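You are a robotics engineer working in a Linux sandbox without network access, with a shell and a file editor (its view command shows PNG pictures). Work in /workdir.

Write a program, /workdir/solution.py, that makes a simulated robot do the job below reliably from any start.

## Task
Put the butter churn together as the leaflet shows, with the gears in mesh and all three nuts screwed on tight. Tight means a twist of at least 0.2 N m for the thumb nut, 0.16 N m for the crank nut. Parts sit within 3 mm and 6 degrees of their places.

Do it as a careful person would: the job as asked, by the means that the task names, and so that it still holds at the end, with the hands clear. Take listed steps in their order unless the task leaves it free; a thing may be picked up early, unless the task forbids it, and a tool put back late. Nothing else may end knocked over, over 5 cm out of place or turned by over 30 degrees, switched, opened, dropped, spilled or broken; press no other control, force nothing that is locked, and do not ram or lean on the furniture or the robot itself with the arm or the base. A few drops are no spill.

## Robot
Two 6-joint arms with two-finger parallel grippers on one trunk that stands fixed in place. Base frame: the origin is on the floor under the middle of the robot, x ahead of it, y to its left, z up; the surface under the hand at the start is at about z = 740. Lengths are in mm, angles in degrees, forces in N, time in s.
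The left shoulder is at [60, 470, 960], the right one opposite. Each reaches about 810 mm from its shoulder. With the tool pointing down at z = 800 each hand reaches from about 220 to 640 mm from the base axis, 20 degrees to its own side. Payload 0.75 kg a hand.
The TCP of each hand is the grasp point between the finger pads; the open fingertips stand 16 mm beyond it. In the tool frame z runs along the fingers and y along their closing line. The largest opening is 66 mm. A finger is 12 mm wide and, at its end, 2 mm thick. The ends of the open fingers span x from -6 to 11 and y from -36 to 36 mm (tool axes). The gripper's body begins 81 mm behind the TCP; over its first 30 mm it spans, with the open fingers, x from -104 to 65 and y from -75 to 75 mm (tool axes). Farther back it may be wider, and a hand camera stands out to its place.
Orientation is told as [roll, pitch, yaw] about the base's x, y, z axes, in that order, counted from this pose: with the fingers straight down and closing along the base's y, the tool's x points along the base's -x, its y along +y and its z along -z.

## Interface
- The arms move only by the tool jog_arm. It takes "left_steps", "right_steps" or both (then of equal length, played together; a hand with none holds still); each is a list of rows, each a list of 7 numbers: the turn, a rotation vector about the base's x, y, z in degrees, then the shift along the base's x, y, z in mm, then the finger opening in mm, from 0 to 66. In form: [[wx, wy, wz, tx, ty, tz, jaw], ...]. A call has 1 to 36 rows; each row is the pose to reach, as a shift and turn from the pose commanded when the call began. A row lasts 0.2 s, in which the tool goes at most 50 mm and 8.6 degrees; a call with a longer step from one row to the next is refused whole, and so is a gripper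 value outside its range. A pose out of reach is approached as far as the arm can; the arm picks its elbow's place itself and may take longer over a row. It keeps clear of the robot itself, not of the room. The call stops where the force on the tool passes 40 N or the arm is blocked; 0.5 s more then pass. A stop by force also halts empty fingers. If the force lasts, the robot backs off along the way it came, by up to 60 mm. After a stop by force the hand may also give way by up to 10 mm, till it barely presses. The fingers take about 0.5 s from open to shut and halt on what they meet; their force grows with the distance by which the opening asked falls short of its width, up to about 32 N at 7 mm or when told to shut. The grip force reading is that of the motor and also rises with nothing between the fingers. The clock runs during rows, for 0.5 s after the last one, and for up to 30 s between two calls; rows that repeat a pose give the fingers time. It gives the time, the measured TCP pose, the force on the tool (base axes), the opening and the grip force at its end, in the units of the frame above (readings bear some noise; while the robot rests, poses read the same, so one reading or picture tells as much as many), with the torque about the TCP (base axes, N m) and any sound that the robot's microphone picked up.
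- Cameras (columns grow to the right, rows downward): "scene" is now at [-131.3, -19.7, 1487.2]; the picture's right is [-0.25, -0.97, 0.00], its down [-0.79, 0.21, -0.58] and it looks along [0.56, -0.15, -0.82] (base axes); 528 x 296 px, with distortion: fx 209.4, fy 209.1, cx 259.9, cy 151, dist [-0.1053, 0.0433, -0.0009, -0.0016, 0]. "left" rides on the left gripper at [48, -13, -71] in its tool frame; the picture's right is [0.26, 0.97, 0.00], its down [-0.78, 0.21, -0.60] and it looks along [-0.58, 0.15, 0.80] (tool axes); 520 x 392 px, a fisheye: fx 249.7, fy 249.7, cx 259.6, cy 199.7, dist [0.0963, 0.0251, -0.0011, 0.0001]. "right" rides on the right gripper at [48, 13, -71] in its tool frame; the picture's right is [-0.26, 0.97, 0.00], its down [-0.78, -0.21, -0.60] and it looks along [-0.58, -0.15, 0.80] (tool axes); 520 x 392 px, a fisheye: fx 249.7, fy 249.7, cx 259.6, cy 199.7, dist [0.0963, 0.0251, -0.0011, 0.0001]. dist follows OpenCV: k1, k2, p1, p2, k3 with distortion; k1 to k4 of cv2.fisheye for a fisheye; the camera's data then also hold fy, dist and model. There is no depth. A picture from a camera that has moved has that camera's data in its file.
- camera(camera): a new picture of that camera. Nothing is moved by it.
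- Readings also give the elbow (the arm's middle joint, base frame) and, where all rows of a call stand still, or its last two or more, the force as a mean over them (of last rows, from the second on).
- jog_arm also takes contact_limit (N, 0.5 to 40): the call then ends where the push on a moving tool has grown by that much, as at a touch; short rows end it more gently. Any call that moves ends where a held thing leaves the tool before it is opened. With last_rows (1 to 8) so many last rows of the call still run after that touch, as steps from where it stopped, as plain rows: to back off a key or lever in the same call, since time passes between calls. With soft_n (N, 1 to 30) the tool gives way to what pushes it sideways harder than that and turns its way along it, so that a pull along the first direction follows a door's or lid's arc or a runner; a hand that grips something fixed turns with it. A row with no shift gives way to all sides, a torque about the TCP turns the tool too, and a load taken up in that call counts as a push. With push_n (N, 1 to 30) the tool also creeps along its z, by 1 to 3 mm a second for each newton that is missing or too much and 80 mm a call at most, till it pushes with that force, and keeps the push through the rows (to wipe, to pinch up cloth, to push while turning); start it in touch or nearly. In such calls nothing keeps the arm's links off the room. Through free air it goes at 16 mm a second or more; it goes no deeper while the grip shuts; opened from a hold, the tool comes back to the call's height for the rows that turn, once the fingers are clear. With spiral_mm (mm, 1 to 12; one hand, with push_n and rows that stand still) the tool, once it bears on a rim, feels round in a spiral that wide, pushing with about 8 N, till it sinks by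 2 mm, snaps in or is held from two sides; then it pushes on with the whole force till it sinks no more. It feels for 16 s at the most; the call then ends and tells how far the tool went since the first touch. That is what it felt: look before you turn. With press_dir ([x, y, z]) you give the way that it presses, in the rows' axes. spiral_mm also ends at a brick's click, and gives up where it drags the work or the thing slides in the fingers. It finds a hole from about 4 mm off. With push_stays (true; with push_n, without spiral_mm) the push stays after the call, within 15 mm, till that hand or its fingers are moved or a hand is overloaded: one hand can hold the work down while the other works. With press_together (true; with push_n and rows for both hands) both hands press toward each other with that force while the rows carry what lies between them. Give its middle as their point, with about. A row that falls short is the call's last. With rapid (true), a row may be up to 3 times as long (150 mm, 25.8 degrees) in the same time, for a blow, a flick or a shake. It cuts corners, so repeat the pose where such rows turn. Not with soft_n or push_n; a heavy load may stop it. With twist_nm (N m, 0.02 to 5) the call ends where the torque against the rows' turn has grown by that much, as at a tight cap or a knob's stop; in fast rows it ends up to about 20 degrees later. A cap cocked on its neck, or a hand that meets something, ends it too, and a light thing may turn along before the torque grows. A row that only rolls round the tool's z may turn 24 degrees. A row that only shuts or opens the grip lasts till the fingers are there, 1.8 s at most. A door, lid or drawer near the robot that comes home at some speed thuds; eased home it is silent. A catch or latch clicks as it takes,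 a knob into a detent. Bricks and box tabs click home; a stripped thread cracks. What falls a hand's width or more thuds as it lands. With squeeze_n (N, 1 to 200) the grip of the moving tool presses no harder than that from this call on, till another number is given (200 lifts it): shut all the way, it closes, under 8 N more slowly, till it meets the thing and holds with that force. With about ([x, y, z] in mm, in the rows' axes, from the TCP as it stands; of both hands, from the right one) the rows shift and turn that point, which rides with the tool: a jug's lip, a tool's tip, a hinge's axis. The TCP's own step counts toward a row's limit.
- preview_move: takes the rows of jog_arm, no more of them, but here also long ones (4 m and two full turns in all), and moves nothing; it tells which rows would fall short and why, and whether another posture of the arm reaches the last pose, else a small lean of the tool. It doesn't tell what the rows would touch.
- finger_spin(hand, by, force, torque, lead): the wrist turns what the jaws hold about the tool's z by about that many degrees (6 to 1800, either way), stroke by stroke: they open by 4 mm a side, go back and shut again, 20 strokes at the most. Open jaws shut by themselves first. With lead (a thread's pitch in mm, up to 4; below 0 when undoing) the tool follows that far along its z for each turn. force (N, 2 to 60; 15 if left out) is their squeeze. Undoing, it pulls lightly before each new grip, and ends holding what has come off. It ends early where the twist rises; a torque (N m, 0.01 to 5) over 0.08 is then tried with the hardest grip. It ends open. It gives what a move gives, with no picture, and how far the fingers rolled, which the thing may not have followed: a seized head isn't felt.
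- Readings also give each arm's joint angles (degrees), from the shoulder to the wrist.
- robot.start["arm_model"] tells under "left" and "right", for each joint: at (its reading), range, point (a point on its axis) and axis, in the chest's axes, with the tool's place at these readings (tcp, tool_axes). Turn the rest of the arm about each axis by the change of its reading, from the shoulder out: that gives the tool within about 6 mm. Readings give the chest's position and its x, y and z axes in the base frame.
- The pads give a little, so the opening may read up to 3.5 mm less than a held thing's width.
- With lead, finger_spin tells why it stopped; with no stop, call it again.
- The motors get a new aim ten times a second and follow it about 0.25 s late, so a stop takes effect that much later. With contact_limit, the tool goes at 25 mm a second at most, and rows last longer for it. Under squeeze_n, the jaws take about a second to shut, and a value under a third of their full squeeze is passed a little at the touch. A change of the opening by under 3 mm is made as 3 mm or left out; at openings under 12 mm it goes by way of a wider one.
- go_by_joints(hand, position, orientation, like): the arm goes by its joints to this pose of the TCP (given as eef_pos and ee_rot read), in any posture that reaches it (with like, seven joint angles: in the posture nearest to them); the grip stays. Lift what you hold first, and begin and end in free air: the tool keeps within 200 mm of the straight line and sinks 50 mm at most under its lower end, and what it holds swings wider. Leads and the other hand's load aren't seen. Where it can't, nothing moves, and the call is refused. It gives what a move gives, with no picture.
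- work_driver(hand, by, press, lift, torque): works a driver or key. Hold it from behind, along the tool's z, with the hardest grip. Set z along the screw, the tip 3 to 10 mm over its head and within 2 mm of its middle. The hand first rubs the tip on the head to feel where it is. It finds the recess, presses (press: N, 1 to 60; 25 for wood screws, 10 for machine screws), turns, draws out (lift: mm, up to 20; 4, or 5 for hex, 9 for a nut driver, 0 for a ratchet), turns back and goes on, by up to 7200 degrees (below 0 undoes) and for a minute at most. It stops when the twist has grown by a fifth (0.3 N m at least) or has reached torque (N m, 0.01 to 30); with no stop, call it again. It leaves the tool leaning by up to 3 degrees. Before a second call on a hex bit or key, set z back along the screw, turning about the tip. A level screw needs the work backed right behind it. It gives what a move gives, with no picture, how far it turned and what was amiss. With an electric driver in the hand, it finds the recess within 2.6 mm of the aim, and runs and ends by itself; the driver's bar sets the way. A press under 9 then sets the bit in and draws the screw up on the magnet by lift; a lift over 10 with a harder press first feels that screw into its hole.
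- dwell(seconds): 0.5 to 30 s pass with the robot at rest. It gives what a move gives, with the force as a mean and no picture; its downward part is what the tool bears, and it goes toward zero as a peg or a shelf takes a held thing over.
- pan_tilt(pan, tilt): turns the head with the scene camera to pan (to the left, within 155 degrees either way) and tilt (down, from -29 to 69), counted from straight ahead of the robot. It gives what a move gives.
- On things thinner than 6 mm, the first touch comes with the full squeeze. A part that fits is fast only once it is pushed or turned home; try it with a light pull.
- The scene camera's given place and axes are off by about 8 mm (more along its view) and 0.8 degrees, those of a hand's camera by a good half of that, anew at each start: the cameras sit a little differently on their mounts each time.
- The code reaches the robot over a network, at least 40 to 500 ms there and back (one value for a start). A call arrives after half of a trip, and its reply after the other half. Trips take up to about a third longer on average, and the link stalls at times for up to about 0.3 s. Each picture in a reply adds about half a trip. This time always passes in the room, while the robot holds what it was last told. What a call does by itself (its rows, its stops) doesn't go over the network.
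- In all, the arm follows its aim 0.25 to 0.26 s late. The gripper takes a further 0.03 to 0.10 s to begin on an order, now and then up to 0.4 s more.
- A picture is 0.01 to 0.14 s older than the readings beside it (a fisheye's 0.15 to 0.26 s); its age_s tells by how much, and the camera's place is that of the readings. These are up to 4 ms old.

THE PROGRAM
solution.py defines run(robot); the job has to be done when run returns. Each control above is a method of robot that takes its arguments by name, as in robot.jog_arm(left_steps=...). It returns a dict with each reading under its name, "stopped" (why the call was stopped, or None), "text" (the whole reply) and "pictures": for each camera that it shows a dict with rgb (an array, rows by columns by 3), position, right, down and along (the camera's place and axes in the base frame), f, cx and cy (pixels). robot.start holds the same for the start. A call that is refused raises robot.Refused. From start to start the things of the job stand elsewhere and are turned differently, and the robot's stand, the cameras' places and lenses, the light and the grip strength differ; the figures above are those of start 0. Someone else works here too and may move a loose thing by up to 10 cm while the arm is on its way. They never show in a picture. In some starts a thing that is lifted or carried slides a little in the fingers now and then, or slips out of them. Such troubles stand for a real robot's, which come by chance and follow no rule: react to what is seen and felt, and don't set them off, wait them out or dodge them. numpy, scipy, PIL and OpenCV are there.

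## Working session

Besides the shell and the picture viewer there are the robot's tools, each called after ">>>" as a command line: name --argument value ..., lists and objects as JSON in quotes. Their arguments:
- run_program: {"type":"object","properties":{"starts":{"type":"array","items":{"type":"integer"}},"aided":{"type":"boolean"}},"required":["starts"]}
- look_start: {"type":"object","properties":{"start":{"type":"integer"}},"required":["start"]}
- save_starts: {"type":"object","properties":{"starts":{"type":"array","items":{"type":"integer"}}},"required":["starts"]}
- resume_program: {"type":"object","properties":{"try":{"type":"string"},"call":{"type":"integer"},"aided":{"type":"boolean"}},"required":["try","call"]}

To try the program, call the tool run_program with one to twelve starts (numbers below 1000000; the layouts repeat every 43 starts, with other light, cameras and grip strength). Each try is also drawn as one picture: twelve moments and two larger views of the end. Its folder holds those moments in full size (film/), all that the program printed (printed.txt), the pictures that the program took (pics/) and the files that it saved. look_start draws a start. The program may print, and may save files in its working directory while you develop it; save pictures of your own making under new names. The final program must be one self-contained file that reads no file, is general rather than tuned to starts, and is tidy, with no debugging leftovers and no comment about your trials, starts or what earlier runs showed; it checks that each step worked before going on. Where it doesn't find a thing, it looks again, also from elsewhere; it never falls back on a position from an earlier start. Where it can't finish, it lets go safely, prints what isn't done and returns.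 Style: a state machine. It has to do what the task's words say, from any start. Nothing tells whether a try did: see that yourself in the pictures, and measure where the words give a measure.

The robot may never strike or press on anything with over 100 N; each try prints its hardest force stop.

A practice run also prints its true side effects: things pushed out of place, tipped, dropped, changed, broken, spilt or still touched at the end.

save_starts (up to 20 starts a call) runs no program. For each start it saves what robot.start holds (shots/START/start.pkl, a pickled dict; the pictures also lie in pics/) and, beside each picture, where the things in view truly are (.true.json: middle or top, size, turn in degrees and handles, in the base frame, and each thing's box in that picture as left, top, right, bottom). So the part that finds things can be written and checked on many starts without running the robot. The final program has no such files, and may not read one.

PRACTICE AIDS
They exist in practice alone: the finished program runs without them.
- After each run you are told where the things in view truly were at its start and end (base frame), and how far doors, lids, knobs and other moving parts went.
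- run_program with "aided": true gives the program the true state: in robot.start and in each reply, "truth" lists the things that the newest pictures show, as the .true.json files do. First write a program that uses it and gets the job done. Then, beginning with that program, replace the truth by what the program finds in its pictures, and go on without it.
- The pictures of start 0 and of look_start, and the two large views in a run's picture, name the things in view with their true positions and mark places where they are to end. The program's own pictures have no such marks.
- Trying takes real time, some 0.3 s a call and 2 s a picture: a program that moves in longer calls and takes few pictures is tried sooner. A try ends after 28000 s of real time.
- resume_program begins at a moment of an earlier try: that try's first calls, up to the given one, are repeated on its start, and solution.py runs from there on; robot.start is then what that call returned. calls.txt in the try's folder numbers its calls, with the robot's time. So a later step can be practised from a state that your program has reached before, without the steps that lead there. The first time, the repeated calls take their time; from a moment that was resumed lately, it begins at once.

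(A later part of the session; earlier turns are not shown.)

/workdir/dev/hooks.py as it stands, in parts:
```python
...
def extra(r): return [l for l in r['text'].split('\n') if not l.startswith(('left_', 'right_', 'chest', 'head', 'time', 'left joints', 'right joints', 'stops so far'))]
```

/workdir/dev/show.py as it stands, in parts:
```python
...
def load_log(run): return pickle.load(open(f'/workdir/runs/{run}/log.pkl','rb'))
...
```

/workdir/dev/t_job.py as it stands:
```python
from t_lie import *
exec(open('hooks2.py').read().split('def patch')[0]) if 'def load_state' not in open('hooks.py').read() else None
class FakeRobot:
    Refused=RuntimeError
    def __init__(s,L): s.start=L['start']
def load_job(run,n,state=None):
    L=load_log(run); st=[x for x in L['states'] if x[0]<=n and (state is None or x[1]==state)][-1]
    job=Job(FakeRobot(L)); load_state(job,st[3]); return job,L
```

>>> run_program --starts '[172,173,174,175,176,177,178,179,180,181]' --aided true

```text
start 172: the program ran to its end; ended at 1259 s after 703 calls; force stops 0; side effects: none; picture: runs/059_start172/film.png
truly, at the start (base frame, mm): churn frame middle [523.0, -60.0, 814.0], turned -90.0 degrees; churn jar middle [591.0, 101.0, 796.0], turned -90.0 degrees; churn paddle middle [589.0, 348.0, 817.0], turned -90.0 degrees; churn lid middle [589.0, 234.0, 759.0], turned -90.0 degrees; churn bridge middle [578.0, -280.0, 768.0], turned -90.0 degrees; small gear middle [538.0, -212.0, 754.0], turned -90.0 degrees; large gear middle [456.0, -228.0, 760.0], turned -90.0 degrees; crank middle [263.0, -429.0, 757.0], turned 99.0 degrees; thumb nut middle [593.0, -408.0, 753.0], turned -90.0 degrees; thumb nut middle [547.0, -394.0, 753.0], turned 178.0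 degrees; crank nut middle [445.0, -313.0, 755.0], turned 26.0 degrees; enamel tray middle [518.0, -310.0, 747.0], turned -90.0 degrees
truly, at the end (base frame, mm): churn frame middle [295.0, -56.0, 814.0], turned -91.0 degrees; churn jar middle [295.0, -57.0, 802.0], turned -115.0 degrees; churn paddle middle [295.0, -57.0, 829.0], turned -147.0 degrees; churn lid middle [295.0, -57.0, 859.0], turned -140.0 degrees; churn bridge middle [285.0, -56.0, 895.0], turned -91.0 degrees; large gear middle [252.0, -55.0, 895.0], turned -68.0 degrees; crank middle [256.0, -53.0, 919.0], turned 22.0 degrees; thumb nut middle [318.0, 7.0, 888.0], turned -177.0 degrees; thumb nut middle [315.0, -121.0, 888.0], turned 82.0 degrees; crank nut middle [252.0, -55.0, 919.0], turned 60.0 degrees; enamel tray middle [518.0, -310.0, 747.0], turned -90.0 degrees; coffee jug middle [627.0, 600.0, 975.0], turned 0.0 degrees; enamel tray middle [588.0, 220.0, 750.0], turned -90.0 degrees; radio tuning knob middle [749.0, 541.0, 956.0], turned to 0.0 degrees (shut 0.0, open 270.0)
truly, parts that move: radio tuning knob turns from 0 (shut) to 270 (open) degrees: 0 at the start, 0 to 0 on the way, 0 at the end; radio volume knob turns from 0 (shut) to 270 (open) degrees: 0 at the start, 0 to 0 on the way, 0 at the end
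put_on: the lid stays 11 mm above its seat
The churn is put together. calls 703 cpu 255 MB 157

start 173: the program ran to its end; ended at 1362 s after 738 calls; force stops 0; side effects: none; picture: runs/059_start173/film.png
truly, at the start (base frame, mm): churn frame middle [523.0, 40.0, 814.0], turned -90.0 degrees; churn jar middle [574.0, 249.0, 796.0], turned -93.0 degrees; churn paddle middle [542.0, 496.0, 817.0], turned -16.0 degrees; churn lid middle [579.0, 382.0, 759.0], turned -93.0 degrees; churn bridge middle [578.0, -180.0, 768.0], turned -90.0 degrees; small gear middle [538.0, -112.0, 754.0], turned -90.0 degrees; large gear middle [456.0, -128.0, 760.0], turned -90.0 degrees; crank middle [295.0, -279.0, 757.0], turned -155.0 degrees; thumb nut middle [619.0, -298.0, 753.0], turned 31.0 degrees; thumb nut middle [569.0, -300.0, 753.0], turned -85.0 degrees; crank nut middle [501.0, -221.0, 755.0], turned -45.0 degrees; enamel tray middle [578.0, 368.0, 750.0], turned -93.0 degrees; enamel tray middle [518.0, -210.0, 747.0], turned -90.0 degrees; butter churn leaflet middle [750.0, 47.0, 873.0], turned -90.0 degrees
truly, at the end (base frame, mm): churn frame middle [282.0, -48.0, 814.0], turned -97.0 degrees; churn jar middle [283.0, -49.0, 802.0], turned -129.0 degrees; churn paddle middle [283.0, -49.0, 829.0], turned -97.0 degrees; churn lid middle [283.0, -49.0, 859.0], turned -140.0 degrees; churn bridge middle [273.0, -47.0, 895.0], turned -97.0 degrees; small gear middle [283.0, -50.0, 890.0], turned -97.0 degrees; large gear middle [241.0, -42.0, 895.0], turned -28.0 degrees; crank middle [240.0, -45.0, 919.0], turned -120.0 degrees; thumb nut middle [312.0, 13.0, 888.0], turned 7.0 degrees; thumb nut middle [296.0, -114.0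, 888.0], turned 146.0 degrees; crank nut middle [241.0, -43.0, 919.0], turned 35.0 degrees; enamel tray middle [578.0, 368.0, 750.0], turned -93.0 degrees; enamel tray middle [518.0, -210.0, 747.0], turned -90.0 degrees; coffee jug middle [627.0, 700.0, 975.0], turned 0.0 degrees
truly, parts that move: radio tuning knob turns from 0 (shut) to 270 (open) degrees: 0 at the start, 0 to 0 on the way, 0 at the end; radio volume knob turns from 0 (shut) to 270 (open) degrees: 0 at the start, 0 to 0 on the way, 0 at the end
pick: the first thumb nut is not where it was
pick: the large gear slipped out of the right hand
The churn is put together. calls 738 cpu 263 MB 156

start 174: the program ran to its end; ended at 1250 s after 722 calls; force stops 0; side effects: none; picture: runs/059_start174/film.png
truly, at the start (base frame, mm): churn frame middle [523.0, 40.0, 814.0], turned -90.0 degrees; churn jar middle [591.0, 201.0, 796.0], turned -90.0 degrees; churn paddle middle [589.0, 448.0, 817.0], turned -90.0 degrees; churn lid middle [589.0, 334.0, 759.0], turned -90.0 degrees; churn bridge middle [578.0, -180.0, 768.0], turned -90.0 degrees; small gear middle [538.0, -112.0, 754.0], turned -90.0 degrees; large gear middle [456.0, -128.0, 760.0], turned -90.0 degrees; crank middle [421.0, -377.0, 757.0], turned 158.0 degrees; thumb nut middle [679.0, -383.0, 754.0], turned -98.0 degrees; thumb nut middle [505.0, -310.0, 753.0], turned -2.0 degrees; crank nut middle [498.0, -230.0, 755.0], turned -90.0 degrees; tablet dish middle [490.0, 895.0, 910.0], turned 180.0 degrees; coffee jug middle [627.0, 700.0, 975.0], turned 0.0 degrees; enamel tray middle [517.0, -210.0, 747.0], turned -90.0 degrees; right buffet top drawer middle [575.0, 900.0, 776.0], slid to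 0.0 (shut 0.0, open 290.0); radio volume knob middle [749.0, 688.0, 956.0], turned to 0.0 degrees (shut 0.0, open 270.0)
truly, at the end (base frame, mm): churn frame middle [292.0, -48.0, 814.0], turned -100.0 degrees; churn jar middle [293.0, -49.0, 802.0], turned -135.0 degrees; churn paddle middle [293.0, -49.0, 829.0], turned -151.0 degrees; churn lid middle [294.0, -49.0, 859.0], turned -141.0 degrees; churn bridge middle [283.0, -46.0, 895.0], turned -100.0 degrees; small gear middle [293.0, -49.0, 890.0], turned -151.0 degrees; large gear middle [251.0, -40.0, 895.0], turned -91.0 degrees; crank middle [251.0, -43.0, 919.0], turned -90.0 degrees; thumb nut middle [325.0, 11.0, 888.0], turned -151.0 degrees; thumb nut middle [303.0, -115.0, 888.0], turned -136.0 degrees; crank nut middle [251.0, -41.0, 919.0], turned -103.0 degrees; enamel tray middle [518.0, -210.0, 747.0], turned -90.0 degrees; enamel tray middle [589.0, 320.0, 750.0], turned -90.0 degrees; coffee jug middle [627.0, 700.0, 975.0], turned 0.0 degrees
truly, parts that move: right buffet top drawer slides from 0 (shut) to 290 (open) mm: 0 at the start, 0 to 0 on the way, 0 at the end; radio volume knob turns from 0 (shut) to 270 (open) degrees: 0 at the start, 0 to 0 on the way, 0 at the end; radio tuning knob turns from 0 (shut) to 270 (open) degrees: 0 at the start, 0 to 0 on the way, 0 at the end
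pick: the second thumb nut is not where it was
pick: the second thumb nut is not where it was
pick: the second thumb nut is not where it was
The churn is put together. calls 722 cpu 312 MB 158

start 175: the program ran to its end; ended at 1128 s after 656 calls; force stops 0; side effects: none; picture: runs/059_start175/film.png
truly, at the start (base frame, mm): churn frame middle [523.0, 90.0, 814.0], turned -90.0 degrees; churn jar middle [591.0, 251.0, 796.0], turned -90.0 degrees; churn paddle middle [544.0, 533.0, 817.0], turned -136.0 degrees; churn lid middle [589.0, 384.0, 759.0], turned -90.0 degrees; churn bridge middle [578.0, -130.0, 768.0], turned -90.0 degrees; small gear middle [538.0, -62.0, 754.0], turned -90.0 degrees; large gear middle [456.0, -78.0, 760.0], turned -90.0 degrees; crank middle [433.0, -208.0, 763.0], turned -90.0 degrees; thumb nut middle [510.0, -310.0, 747.0], turned 169.0 degrees; thumb nut middle [551.0, -240.0, 753.0], turned -176.0 degrees; crank nut middle [492.0, -252.0, 755.0], turned 68.0 degrees; coffee jug middle [627.0, 750.0, 975.0], turned 0.0 degrees; tablet dish middle [490.0, 945.0, 910.0], turned 180.0 degrees; enamel tray middle [518.0, -160.0, 747.0], turned -90.0 degrees; radio tuning knob middle [749.0, 691.0, 956.0], turned to 0.0 degrees (shut 0.0, open 270.0); radio volume knob middle [749.0, 738.0, 956.0], turned to 0.0 degrees (shut 0.0, open 270.0)
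truly, at the end (base frame, mm): churn frame middle [289.0, -43.0, 814.0], turned -98.0 degrees; churn jar middle [290.0, -44.0, 802.0], turned -125.0 degrees; churn paddle middle [290.0, -43.0, 829.0], turned 151.0 degrees; churn lid middle [290.0, -43.0, 859.0], turned -145.0 degrees; churn bridge middle [280.0, -41.0, 895.0], turned -98.0 degrees; small gear middle [290.0, -44.0, 890.0], turned -119.0 degrees; large gear middle [248.0, -37.0, 895.0], turned -104.0 degrees; crank middle [247.0, -40.0, 919.0], turned -104.0 degrees; thumb nut middle [302.0, -109.0, 888.0], turned -21.0 degrees; thumb nut middle [320.0, 18.0, 888.0], turned 130.0 degrees; crank nut middle [248.0, -37.0, 919.0], turned 153.0 degrees; enamel tray middle [589.0, 370.0, 750.0], turned -90.0 degrees; enamel tray middle [518.0, -159.0, 747.0], turned -90.0 degrees
truly, parts that move: radio tuning knob turns from 0 (shut) to 270 (open) degrees: 0 at the start, 0 to 0 on the way, 0 at the end; radio volume knob turns from 0 (shut) to 270 (open) degrees: 0 at the start, 0 to 0 on the way, 0 at the end
The churn is put together. calls 656 cpu 261 MB 156

start 176: the program ran to its end; ended at 1343 s after 783 calls; force stops 0; side effects: none; picture: runs/059_start176/film.png
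truly, at the start (base frame, mm): churn frame middle [523.0, 40.0, 814.0], turned -90.0 degrees; churn jar middle [591.0, 201.0, 796.0], turned -90.0 degrees; churn paddle middle [615.0, 443.0, 817.0], turned 105.0 degrees; churn lid middle [589.0, 334.0, 759.0], turned -90.0 degrees; churn bridge middle [578.0, -180.0, 768.0], turned -90.0 degrees; small gear middle [538.0, -112.0, 754.0], turned -90.0 degrees; large gear middle [456.0, -128.0, 760.0], turned -90.0 degrees; crank middle [433.0, -258.0, 763.0], turned -90.0 degrees; thumb nut middle [619.0, -312.0, 753.0], turned -112.0 degrees; thumb nut middle [528.0, -308.0, 753.0], turned -90.0 degrees; crank nut middle [498.0, -230.0, 755.0], turned -90.0 degrees; tablet dish middle [490.0, 895.0, 910.0], turned 180.0 degrees; coffee jug middle [627.0, 700.0, 975.0], turned 0.0 degrees; enamel tray middle [518.0, -210.0, 747.0], turned -90.0 degrees; right buffet top drawer middle [575.0, 900.0, 776.0], slid to 0.0 (shut 0.0, open 290.0); radio volume knob middle [749.0, 688.0, 956.0], turned to 0.0 degrees (shut 0.0, open 270.0)
truly, at the end (base frame, mm): churn frame middle [287.0, -42.0, 814.0], turned -98.0 degrees; churn jar middle [288.0, -43.0, 802.0], turned -120.0 degrees; churn paddle middle [288.0, -43.0, 829.0], turned 109.0 degrees; churn lid middle [288.0, -42.0, 859.0], turned -137.0 degrees; churn bridge middle [278.0, -40.0, 895.0], turned -98.0 degrees; small gear middle [288.0, -42.0, 890.0], turned 18.0 degrees; large gear middle [246.0, -36.0, 895.0], turned -96.0 degrees; crank middle [246.0, -39.0, 919.0], turned -96.0 degrees; thumb nut middle [318.0, 18.0, 888.0], turned -145.0 degrees; thumb nut middle [301.0, -109.0, 888.0], turned 124.0 degrees; crank nut middle [245.0, -36.0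, 919.0], turned -123.0 degrees; enamel tray middle [518.0, -210.0, 747.0], turned -90.0 degrees; enamel tray middle [589.0, 320.0, 750.0], turned -90.0 degrees; coffee jug middle [627.0, 700.0, 975.0], turned 0.0 degrees
truly, parts that move: right buffet top drawer slides from 0 (shut) to 290 (open) mm: 0 at the start, 0 to 0 on the way, 0 at the end; radio volume knob turns from 0 (shut) to 270 (open) degrees: 0 at the start, 0 to 0 on the way, 0 at the end; radio tuning knob turns from 0 (shut) to 270 (open) degrees: 0 at the start, 0 to 0 on the way, 0 at the end
put_on: the paddle slipped out of the left hand
put_on: the left hand cannot reach [ 289.  -44. 1020.]
pick: the second thumb nut is not where it was
The churn is put together. calls 783 cpu 322 MB 166

start 177: the program ran to its end; ended at 573 s after 294 calls; force stops 0; side effects: none; picture: runs/059_start177/film.png
truly, at the start (base frame, mm): churn frame middle [523.0, 40.0, 814.0], turned -90.0 degrees; churn jar middle [591.0, 201.0, 796.0], turned -90.0 degrees; churn paddle middle [558.0, 442.0, 817.0], turned -4.0 degrees; churn lid middle [589.0, 334.0, 759.0], turned -90.0 degrees; churn bridge middle [578.0, -180.0, 768.0], turned -90.0 degrees; small gear middle [538.0, -112.0, 754.0], turned -90.0 degrees; large gear middle [456.0, -128.0, 760.0], turned -90.0 degrees; crank middle [433.0, -258.0, 763.0], turned -90.0 degrees; thumb nut middle [595.0, -294.0, 753.0], turned -84.0 degrees; thumb nut middle [496.0, -276.0, 753.0], turned -24.0 degrees; crank nut middle [499.0, -320.0, 755.0], turned -96.0 degrees; tablet dish middle [490.0, 895.0, 910.0], turned 180.0 degrees; coffee jug middle [627.0, 700.0, 975.0], turned 0.0 degrees; right buffet top drawer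 middle [575.0, 900.0, 776.0], slid to 0.0 (shut 0.0, open 290.0); enamel tray middle [518.0, -210.0, 747.0], turned -90.0 degrees; radio volume knob middle [749.0, 688.0, 956.0], turned to 0.0 degrees (shut 0.0, open 270.0)
truly, at the end (base frame, mm): churn frame middle [292.0, -44.0, 814.0], turned -97.0 degrees; churn jar middle [293.0, -44.0, 802.0], turned -120.0 degrees; churn paddle middle [292.0, -44.0, 829.0], turned -70.0 degrees; churn lid middle [293.0, -43.0, 859.0], turned -136.0 degrees; churn bridge middle [276.0, -42.0, 894.0], turned -97.0 degrees; small gear middle [538.0, -112.0, 754.0], turned -90.0 degrees; large gear middle [456.0, -128.0, 760.0], turned -90.0 degrees; crank middle [433.0, -258.0, 763.0], turned -90.0 degrees; thumb nut middle [595.0, -294.0, 753.0], turned -84.0 degrees; thumb nut middle [496.0, -276.0, 753.0], turned -24.0 degrees; crank nut middle [499.0, -320.0, 755.0], turned -96.0 degrees; enamel tray middle [518.0, -210.0, 747.0], turned -90.0 degrees; enamel tray middle [589.0, 320.0, 750.0], turned -90.0 degrees; coffee jug middle [627.0, 700.0, 975.0], turned 0.0 degrees
truly, parts that move: right buffet top drawer slides from 0 (shut) to 290 (open) mm: 0 at the start, 0 to 0 on the way, 0 at the end; radio volume knob turns from 0 (shut) to 270 (open) degrees: 0 at the start, 0 to 0 on the way, 0 at the end; radio tuning knob turns from 0 (shut) to 270 (open) degrees: 0 at the start, 0 to 0 on the way, 0 at the end
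inspect: the bridge does not sit in its place
pick: the bridge is not where it was
pick: the bridge is not where it was
pick: the bridge is not where it was
pick: the bridge is not where it was calls 294 cpu 227 MB 154

start 178: the program ran to its end; ended at 1414 s after 766 calls; force stops 0; side effects: none; picture: runs/059_start178/film.png
truly, at the start (base frame, mm): churn frame middle [540.0, -66.0, 814.0], turned -87.0 degrees; churn jar middle [591.0, 101.0, 796.0], turned -90.0 degrees; churn paddle middle [566.0, 383.0, 817.0], turned -163.0 degrees; churn lid middle [589.0, 234.0, 759.0], turned -90.0 degrees; churn bridge middle [578.0, -280.0, 768.0], turned -90.0 degrees; small gear middle [538.0, -212.0, 754.0], turned -90.0 degrees; large gear middle [456.0, -228.0, 760.0], turned -90.0 degrees; crank middle [433.0, -358.0, 763.0], turned -90.0 degrees; thumb nut middle [615.0, -390.0, 753.0], turned -65.0 degrees; thumb nut middle [509.0, -421.0, 753.0], turned -143.0 degrees; crank nut middle [498.0, -330.0, 755.0], turned -90.0 degrees; enamel tray middle [589.0, 220.0, 750.0], turned -90.0 degrees; enamel tray middle [518.0, -310.0, 747.0], turned -90.0 degrees; butter churn leaflet middle [748.0, -60.0, 873.0], turned -90.0 degrees
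truly, at the end (base frame, mm): churn frame middle [293.0, -60.0, 814.0], turned -87.0 degrees; churn jar middle [294.0, -60.0, 802.0], turned -90.0 degrees; churn paddle middle [294.0, -60.0, 829.0], turned 125.0 degrees; churn lid middle [294.0, -60.0, 859.0], turned -126.0 degrees; churn bridge middle [283.0, -61.0, 895.0], turned -86.0 degrees; small gear middle [294.0, -60.0, 890.0], turned -145.0 degrees; large gear middle [251.0, -63.0, 895.0], turned -102.0 degrees; crank middle [250.0, -66.0, 919.0], turned -101.0 degrees; thumb nut middle [311.0, 5.0, 888.0], turned -98.0 degrees; thumb nut middle [318.0, -122.0, 888.0], turned -152.0 degrees; crank nut middle [250.0, -63.0, 919.0], turned -110.0 degrees; enamel tray middle [518.0, -310.0, 747.0], turned -90.0 degrees; coffee jug middle [627.0, 600.0, 975.0], turned 0.0 degrees; enamel tray middle [589.0, 220.0, 750.0], turned -90.0 degrees
truly, parts that move: radio tuning knob turns from 0 (shut) to 270 (open) degrees: 0 at the start, 0 to 0 on the way, 0 at the end; radio volume knob turns from 0 (shut) to 270 (open) degrees: 0 at the start, 0 to 0 on the way, 0 at the end
inspect: the large gear does not sit in its place
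inspect: the large gear does not sit in its place
The churn is put together. calls 766 cpu 280 MB 158

start 179: the program ran to its end; ended at 1292 s after 665 calls; force stops 0; side effects: none; picture: runs/059_start179/film.png
truly, at the start (base frame, mm): churn frame middle [523.0, 40.0, 814.0], turned -90.0 degrees; churn jar middle [591.0, 201.0, 796.0], turned -90.0 degrees; churn paddle middle [589.0, 448.0, 817.0], turned -90.0 degrees; churn lid middle [589.0, 334.0, 759.0], turned -90.0 degrees; churn bridge middle [578.0, -180.0, 768.0], turned -90.0 degrees; small gear middle [538.0, -112.0, 754.0], turned -90.0 degrees; large gear middle [456.0, -128.0, 760.0], turned -90.0 degrees; crank middle [433.0, -258.0, 763.0], turned -90.0 degrees; thumb nut middle [597.0, -316.0, 753.0], turned 20.0 degrees; thumb nut middle [480.0, -287.0, 753.0], turned -98.0 degrees; crank nut middle [498.0, -230.0, 755.0], turned -90.0 degrees; tablet dish middle [490.0, 895.0, 910.0], turned 180.0 degrees; coffee jug middle [627.0, 700.0, 975.0], turned 0.0 degrees; enamel tray middle [518.0, -210.0, 747.0], turned -90.0 degrees; right buffet top drawer middle [575.0, 900.0, 776.0], slid to 0.0 (shut 0.0, open 290.0); radio volume knob middle [749.0, 688.0, 956.0], turned to 0.0 degrees (shut 0.0, open 270.0)
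truly, at the end (base frame, mm): churn frame middle [294.0, -43.0, 814.0], turned -100.0 degrees; churn jar middle [295.0, -44.0, 802.0], turned -122.0 degrees; churn paddle middle [295.0, -44.0, 829.0], turned -158.0 degrees; churn lid middle [295.0, -44.0, 859.0], turned -145.0 degrees; churn bridge middle [284.0, -42.0, 895.0], turned -100.0 degrees; small gear middle [295.0, -44.0, 890.0], turned -158.0 degrees; large gear middle [252.0, -36.0, 895.0], turned -99.0 degrees; crank middle [252.0, -39.0, 919.0], turned -99.0 degrees; thumb nut middle [326.0, 17.0, 888.0], turned -86.0 degrees; thumb nut middle [305.0, -110.0, 888.0], turned 145.0 degrees; crank nut middle [252.0, -37.0, 919.0], turned -122.0 degrees; enamel tray middle [518.0, -210.0, 747.0], turned -90.0 degrees; enamel tray middle [589.0, 320.0, 750.0], turned -90.0 degrees; coffee jug middle [627.0, 700.0, 975.0], turned 0.0 degrees
truly, parts that move: right buffet top drawer slides from 0 (shut) to 290 (open) mm: 0 at the start, 0 to 0 on the way, 0 at the end; radio volume knob turns from 0 (shut) to 270 (open) degrees: 0 at the start, 0 to 0 on the way, 0 at the end; radio tuning knob turns from 0 (shut) to 270 (open) degrees: 0 at the start, 0 to 0 on the way, 0 at the end
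The churn is put together. calls 665 cpu 262 MB 155

start 180: the program ran to its end; ended at 1165 s after 718 calls; force stops 1, the hardest at 40 N; side effects: none; picture: runs/059_start180/film.png
truly, at the start (base frame, mm): churn frame middle [523.0, -10.0, 814.0], turned -90.0 degrees; churn jar middle [591.0, 151.0, 796.0], turned -90.0 degrees; churn paddle middle [543.0, 430.0, 817.0], turned -133.0 degrees; churn lid middle [589.0, 284.0, 759.0], turned -90.0 degrees; churn bridge middle [578.0, -230.0, 768.0], turned -90.0 degrees; small gear middle [538.0, -162.0, 754.0], turned -90.0 degrees; large gear middle [456.0, -178.0, 760.0], turned -90.0 degrees; crank middle [342.0, -318.0, 757.0], turned 173.0 degrees; thumb nut middle [593.0, -358.0, 753.0], turned -90.0 degrees; thumb nut middle [504.0, -338.0, 753.0], turned 17.0 degrees; crank nut middle [480.0, -288.0, 755.0], turned -66.0 degrees; enamel tray middle [518.0, -260.0, 747.0], turned -90.0 degrees; enamel tray middle [589.0, 270.0, 750.0], turned -90.0 degrees
truly, at the end (base frame, mm): churn frame middle [292.0, -45.0, 814.0], turned -97.0 degrees; churn jar middle [293.0, -46.0, 802.0], turned -132.0 degrees; churn paddle middle [292.0, -45.0, 829.0], turned 172.0 degrees; churn lid middle [293.0, -45.0, 859.0], turned -173.0 degrees; churn bridge middle [282.0, -44.0, 895.0], turned -97.0 degrees; small gear middle [292.0, -45.0, 890.0], turned -96.0 degrees; large gear middle [250.0, -39.0, 895.0], turned -75.0 degrees; crank middle [246.0, -40.0, 919.0], turned -166.0 degrees; thumb nut middle [306.0, -112.0, 888.0], turned 178.0 degrees; thumb nut middle [321.0, 15.0, 888.0], turned -28.0 degrees; crank nut middle [249.0, -39.0, 919.0], turned -35.0 degrees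; enamel tray middle [518.0, -261.0, 747.0], turned -90.0 degrees; coffee jug middle [627.0, 650.0, 975.0], turned 0.0 degrees; enamel tray middle [586.0, 270.0, 750.0], turned -90.0 degrees
truly, parts that move: radio tuning knob turns from 0 (shut) to 270 (open) degrees: 0 at the start, 0 to 0 on the way, 0 at the end; radio volume knob turns from 0 (shut) to 270 (open) degrees: 0 at the start, 0 to 0 on the way, 0 at the end
pick: the lid slipped out of the left hand
put_on: the right arm was stopped: stopped in row 11 (right hand): the force on the tool passed its limit at 4
put_on: the large gear slipped out of the right hand
The churn is put together. calls 718 cpu 271 MB 165

start 181: the program ran to its end; ended at 1217 s after 662 calls; force stops 0; side effects: none; picture: runs/059_start181/film.png
truly, at the start (base frame, mm): churn frame middle [523.0, 40.0, 814.0], turned -90.0 degrees; churn jar middle [591.0, 201.0, 796.0], turned -90.0 degrees; churn paddle middle [553.0, 484.0, 817.0], turned 37.0 degrees; churn lid middle [589.0, 334.0, 759.0], turned -90.0 degrees; churn bridge middle [578.0, -180.0, 768.0], turned -90.0 degrees; small gear middle [538.0, -112.0, 754.0], turned -90.0 degrees; large gear middle [456.0, -128.0, 760.0], turned -90.0 degrees; crank middle [282.0, -252.0, 757.0], turned 87.0 degrees; thumb nut middle [593.0, -308.0, 753.0], turned -90.0 degrees; thumb nut middle [494.0, -288.0, 753.0], turned 8.0 degrees; crank nut middle [498.0, -230.0, 755.0], turned -90.0 degrees; enamel tray middle [518.0, -210.0, 747.0], turned -90.0 degrees; enamel tray middle [589.0, 320.0, 750.0], turned -90.0 degrees; butter churn leaflet middle [748.0, 40.0, 873.0], turned -90.0 degrees
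truly, at the end (base frame, mm): churn frame middle [286.0, -45.0, 814.0], turned -97.0 degrees; churn jar middle [286.0, -46.0, 802.0], turned -129.0 degrees; churn paddle middle [287.0, -46.0, 829.0], turned -34.0 degrees; churn lid middle [287.0, -45.0, 859.0], turned -142.0 degrees; churn bridge middle [276.0, -43.0, 895.0], turned -97.0 degrees; small gear middle [286.0, -46.0, 890.0], turned -123.0 degrees; large gear middle [245.0, -39.0, 895.0], turned -101.0 degrees; crank middle [245.0, -36.0, 919.0], turned 79.0 degrees; thumb nut middle [316.0, 16.0, 888.0], turned 157.0 degrees; thumb nut middle [300.0, -111.0, 888.0], turned -105.0 degrees; crank nut middle [244.0, -39.0, 919.0], turned -29.0 degrees; enamel tray middle [518.0, -210.0, 747.0], turned -90.0 degrees; enamel tray middle [589.0, 320.0, 750.0], turned -90.0 degrees; coffee jug middle [627.0, 700.0, 975.0], turned 0.0 degrees
truly, parts that move: radio tuning knob turns from 0 (shut) to 270 (open) degrees: 0 at the start, 0 to 0 on the way, 0 at the end; radio volume knob turns from 0 (shut) to 270 (open) degrees: 0 at the start, 0 to 0 on the way, 0 at the end
The churn is put together. calls 662 cpu 257 MB 154
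```

```bash
cd /workdir/dev; sed -n '/aim bridge/,$p' ../runs/059_start177/out.txt | cut -c1-190 | head -90
```

```text
== 214 aim bridge t=421.4 real=1098
  218 see frame 0.77/318/1.92 by [ 0.1 -1.6 -0.6 -0.3 -0.  -0.3] err [-0.6 -0.9 -0.6] -0.7
== 218 find bridge t=431.4 real=1102
  220 see bridge 0.85/665/2.41 by [-0.7  0.1  1.2 -0.   0.1 -0.2] err [-2.2 -3.   1.2] -0.5
  220 see second thumb nut 0.96/181/2.50 by [-0.1 -0.5  1.9  0.  -0.1  1.2] err [-3.4 -3.   1.9]
  220 see second thumb nut 0.55/269/1.68 by [-0.5 -0.5 -5.9  0.1 -0.1 -0. ] err [-2.9 -3.5 20.8]
  220 see small gear 0.77/457/1.52 by [-1.  -0.5  0.6 -0.  -0.  -0.2] err [-1.6 -2.1  0.6] -0.7
  220 see small gear 0.43/463/0.85 by [-0.   0.1 -0.7  0.  -0.   0.7] err [-1.6 -2.  17.5] 20.2
== 220 pick bridge t=435.6 real=1107
  grasp right bridge at [ 586. -183.  746.] cost 0.6 lean 10 tip 0.6 open 36 world 10 j [-8. 56. 34.] room 16.1 stretch 550
  222 see bridge 0.89/418/2.28 by [-0.8  0.4  2.3 -0.3  0.  -0.2] err [-3.  -2.6  2.3] -0.7
  224 see bridge 0.85/337/2.13 by [-0.   0.3 -0.1  0.1  0.3 -0. ] err [-3.  -2.3  2.2] -0.7
  230 settle 5  [ 0.1  0.5 -1.   0.6  0.  -0.2]
  232 clasp bridge 17.5 (17.5) force 24.9
  234 see bridge* 0.82/197/2.04 by [ 1.4  0.2  0.5  0.6 -1.1  0.1] err [-2.8 -2.1  3.1] -0.8
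  234 see bridge* 0.80/198/2.02 by [ 1.5  0.1  0.5  0.4 -1.2  0.1] err [-2.7 -2.2  3.1] -0.7
== 234 put_on bridge t=455.5 real=1118
  seat (0.0,0.0,133.0 yaw 0.0 tilt 0.0) held [ 19.2   0.1 -22.9   1.1   9.3  -0.3]
  237 see bridge* 0.77/198/1.91 by [-0.1 -0.1 -0.1 -0.2  0.2 -0. ] err [-2.4 -1.   2. ] -1.1
  237 see frame 0.87/306/2.22 by [-0.9  0.2  0.6  0.1  0.1  0.4] err [-1.4 -0.6  0.6] -0.3
  240 see bridge* 0.80/197/1.94 by [-0.1 -0.1 -0.1 -0.2  0.2 -0. ] err [-3.  -0.7  1.5] -0.4
  240 see frame 0.83/287/2.24 by [-0.  -0.   0.6  0.   0.1 -0. ] err [-1.5 -0.6  0.6] -0.4
  243 see bridge* 0.76/192/1.87 by [-0.1 -0.1 -0.  -0.3  0.2  0. ] err [-2.1 -0.3  2.1] -0.5
  243 see frame 0.82/229/2.32 by [-0.1  0.1  0.2 -0.3  0.3 -0.6] err [-1.5 -0.6  0.2] -1.0
  244 dip [ -0.2   0.7 -12.4] gap [  0.   -1.6 -12.8   0.   -0.5  -0.5] F [-2. -4.  2.] []
  245 dip [  0.  -0. -12.] gap [-0.3 -1.5 -3.4  0.7 -0.7 -0.6] F [-2. -5.  3.] []
  246 dip [-0.  -0.  -7.4] gap [-0.7 -2.2  0.7  0.9 -0.8 -0.6] F [-1. -4.  5.] []
== 249 inspect bridge t=481.5 real=1137
  250 see frame 0.77/265/2.26 by [-0.3 -0.2 -0.6 -0.2  0.3  0.1] err [-1.9 -0.8 -0.6] -0.8
  250 see bridge 0.42/343/0.00 BAD by [-1.6 -3.1  6.2 -1.9 -2.5 -1.6] err [ 3.7 -1.1 20.7] -1.8 tilt 21
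  252 see frame 0.62/168/1.71 by [ 1.8 -3.1  0.5 -0.3 -0.6  0. ] err [-0.5 -4.1  0.5] -0.8
  252 see frame 0.62/167/1.71 by [ 1.8 -3.1  0.6 -0.3 -0.6  0. ] err [-0.6 -4.1  0.6] -0.8
  252 see bridge 0.42/465/0.00 BAD by [-3.5  4.3 -0.6  1.2  0.2 -1.1] err [ 2.   3.6 14.8] -1.2 tilt 21
  254 see frame 0.73/165/1.99 by [-1.6  3.2 -0.  -0.2  0.3  0.1] err [-1.7 -0.7 -0. ] -0.6
  254 see frame 0.74/164/2.00 by [-1.6  3.2 -0.1 -0.1  0.3  0.2] err [-1.7 -0.7 -0.1] -0.6
  254 see bridge 0.59/555/1.90 by [-3.5 -3.4  8.3  0.6 -4.4 -0. ] err [ 2.  -1.2 23.2] -0.0 tilt 21
inspect: the bridge does not sit in its place
== 254 recover bridge t=492.9 real=1143
  255 slide  gap  F [-2.  0. -5.] []
  256 slide  gap  F [ 1.  3. -4.] []
== 256 aim bridge t=497.4 real=1144
  259 see frame 0.79/128/1.84 by [ 1.   0.   1.4 -0.2  0.1  0.1] err [-0.7 -0.8  1.4] -0.5
  259 see frame 0.78/130/1.83 by [ 1.   0.1  1.3 -0.2  0.1  0.1] err [-0.7 -0.7  1.3] -0.5
== 259 find bridge t=501.2 real=1147
  261 see bridge 0.62/253/1.87 by [-0.3  0.4  3.3  0.  -0.2 -0.7] err [ 1.7 -0.8 26.5] -0.7 tilt 21
== 261 pick bridge t=504.1 real=1149
  grasp right bridge at [288. -44. 885.] cost 1.3 lean 10 tip 0.6 open 36 world 10 j [-12.  66.  79.] room 14.5 stretch 487
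  263 see bridge 0.41/464/0.00 BAD by [ 1.3  0.7 -4.7  0.  -0.1  0.8] err [ 3.1 -0.3 21.9] 0.1 tilt 21
pick: the bridge is not where it was
== 263 recover bridge t=508.8 real=1151
  264 slide  gap  F [ 0.  0. -4.] []
  265 slide  gap  F [ 1.  1. -4.] []
== 265 aim bridge t=513.1 real=1152
  270 see frame 0.42/313/1.09 by [-0.4 -0.5  0.6 -0.1  0.4 -0.2] err [-1.1 -1.2  0.6] -0.7
== 270 find bridge t=520.5 real=1155
  273 see bridge 0.67/250/1.89 by [-0.1 -0.   0.1 -0.  -0.1  0. ] err [ 1.6 -0.8 26.6] -0.6 tilt 21
== 273 pick bridge t=524.6 real=1157
  grasp right bridge at [288. -44. 885.] cost 3.3 lean 10 tip 0.6 open 36 world 10 j [-12.  66.  79.] room 14.6 stretch 486
  275 see bridge 0.40/450/0.00 BAD by [ 1.4  0.6 -4.8 -0.  -0.   0.7] err [ 3.1 -0.4 21.8] 0.1 tilt 21
pick: the bridge is not where it was
== 275 recover bridge t=529.6 real=1160
  276 slide  gap  F [-1.  1. -4.] []
  277 slide  gap  F [ 0.  0. -4.] []
== 277 aim bridge t=533.8 real=1161
  280 see frame 0.42/314/0.00 BAD by [-2.  -0.5  2.1 -0.2  0.1  1.8] err [-3.2 -1.4  2.1] 1.1
  280 see frame 0.42/314/1.16 by [-2.  -0.5  2.3 -0.1  0.1  1.8] err [-3.2 -1.4  2.3] 1.1
== 280 find bridge t=538.6 real=1164
  283 see bridge 0.71/222/2.02 by [-0.  -0.2  0.2 -0.  -0.1  0. ] err [ 1.6 -1.  26.8] -0.6 tilt 21
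283 discover bridge -
== 283 pick bridge t=543.2 real=1170
  grasp right bridge at [287. -44. 885.] cost 5.3 lean 10 tip 0.6 open 36 world 10 j [-12.  66.  79.] room 12.2 stretch 486
  285 see bridge 0.39/457/0.00 BAD by [ 1.2  0.6 -4.9  0.1 -0.   0.7] err [ 2.9 -0.6 22. ] 0.1 tilt 21
pick: the bridge is not where it was
== 285 recover bridge t=551.8 real=1173
  286 slide  gap  F [ 0. -0. -5.] []
  287 slide  gap  F [ 1.  1. -4.] []
== 287 aim bridge t=556.1 real=1174
  290 see frame 0.46/319/1.24 by [ 1.  -0.2  2.2 -0.2 -0.2 -0.2] err [-2.2 -1.7  2.2] 1.0
== 290 find bridge t=561.0 real=1177
  292 see bridge 0.68/231/1.98 by [ 0.2  0.3  0.2  0.  -0.1  0.1] err [ 1.9 -0.8 27. ] -0.5 tilt 21
292 discover bridge -
== 292 pick bridge t=563.6 real=1182
  grasp right bridge at [288. -44. 885.] cost 7.3 lean 10 tip 0.6 open 36 world 10 j [-12.  67.  79.] room 11.8 stretch 487
  294 see bridge 0.43/472/0.00 BAD by [ 1.6  0.9 -5.4  0.1  0.   0.8] err [ 3.6 -0.1 21.6] 0.2 tilt 21
pick: the bridge is not where it was
== 294 recover bridge t=572.0 real=1185
```

```bash
cd /workdir/dev; rm -f ../pics/m.png; python3 show.py 059_start177 3 520 243 250 252 254 261 263; python3 - <<'EOF'
from t_job import *
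L=load_log('059_start177')
for e in L['log']:
    if 243<=e['n']<=250:
        r=e['rep']; t=[x for x in (r.get('truth') or []) if x['name']=='churn bridge']
        print(e['n'],e['name'],r.get('right_eef_pos'),r.get('right_ee_rot'),r.get('right_opening'),r.get('right_ft_force'),[(x['centre'],x['foot_top_z'],x['tilt']) for x in t],extra(r)[:2])
EOF
```

```text
243 camera None None None None [([283.0, -43.0, 916.0], [893.0, 938.0], 1)] ['taken']
244 jog_arm [268.5, -34.0, 904.4] [-0.9, -10.0, -4.9] 17.5 [-2.4, -4.0, 2.2] [([282.0, -40.0, 908.0], [883.0, 932.0], 3)] []
245 jog_arm [268.9, -33.9, 895.1] [-1.6, -9.8, -4.7] 17.5 [-1.9, -5.1, 3.3] [([278.0, -40.0, 901.0], [869.0, 933.0], 15)] []
246 jog_arm [269.3, -33.2, 890.9] [-1.8, -9.8, -4.6] 17.5 [-1.3, -4.4, 5.0] [([277.0, -39.0, 898.0], [862.0, 933.0], 20)] []
247 jog_arm [269.3, -33.7, 890.9] [-1.9, -9.8, -4.6] 17.5 [-0.6, 0.2, -1.2] [([277.0, -40.0, 898.0], [862.0, 934.0], 20)] []
248 jog_arm [269.6, -33.0, 891.1] [-1.7, -9.9, -4.5] 33.6 [0.4, 1.3, -1.3] [([276.0, -42.0, 894.0], [858.0, 931.0], 21)] []
249 jog_arm [263.1, -30.0, 947.1] [-1.6, -10.1, -4.6] 33.6 [1.4, 2.4, -4.0] [([276.0, -42.0, 894.0], [858.0, 931.0], 21)] []
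250 camera None None None None [([276.0, -42.0, 894.0], [858.0, 931.0], 21)] ['taken']
```

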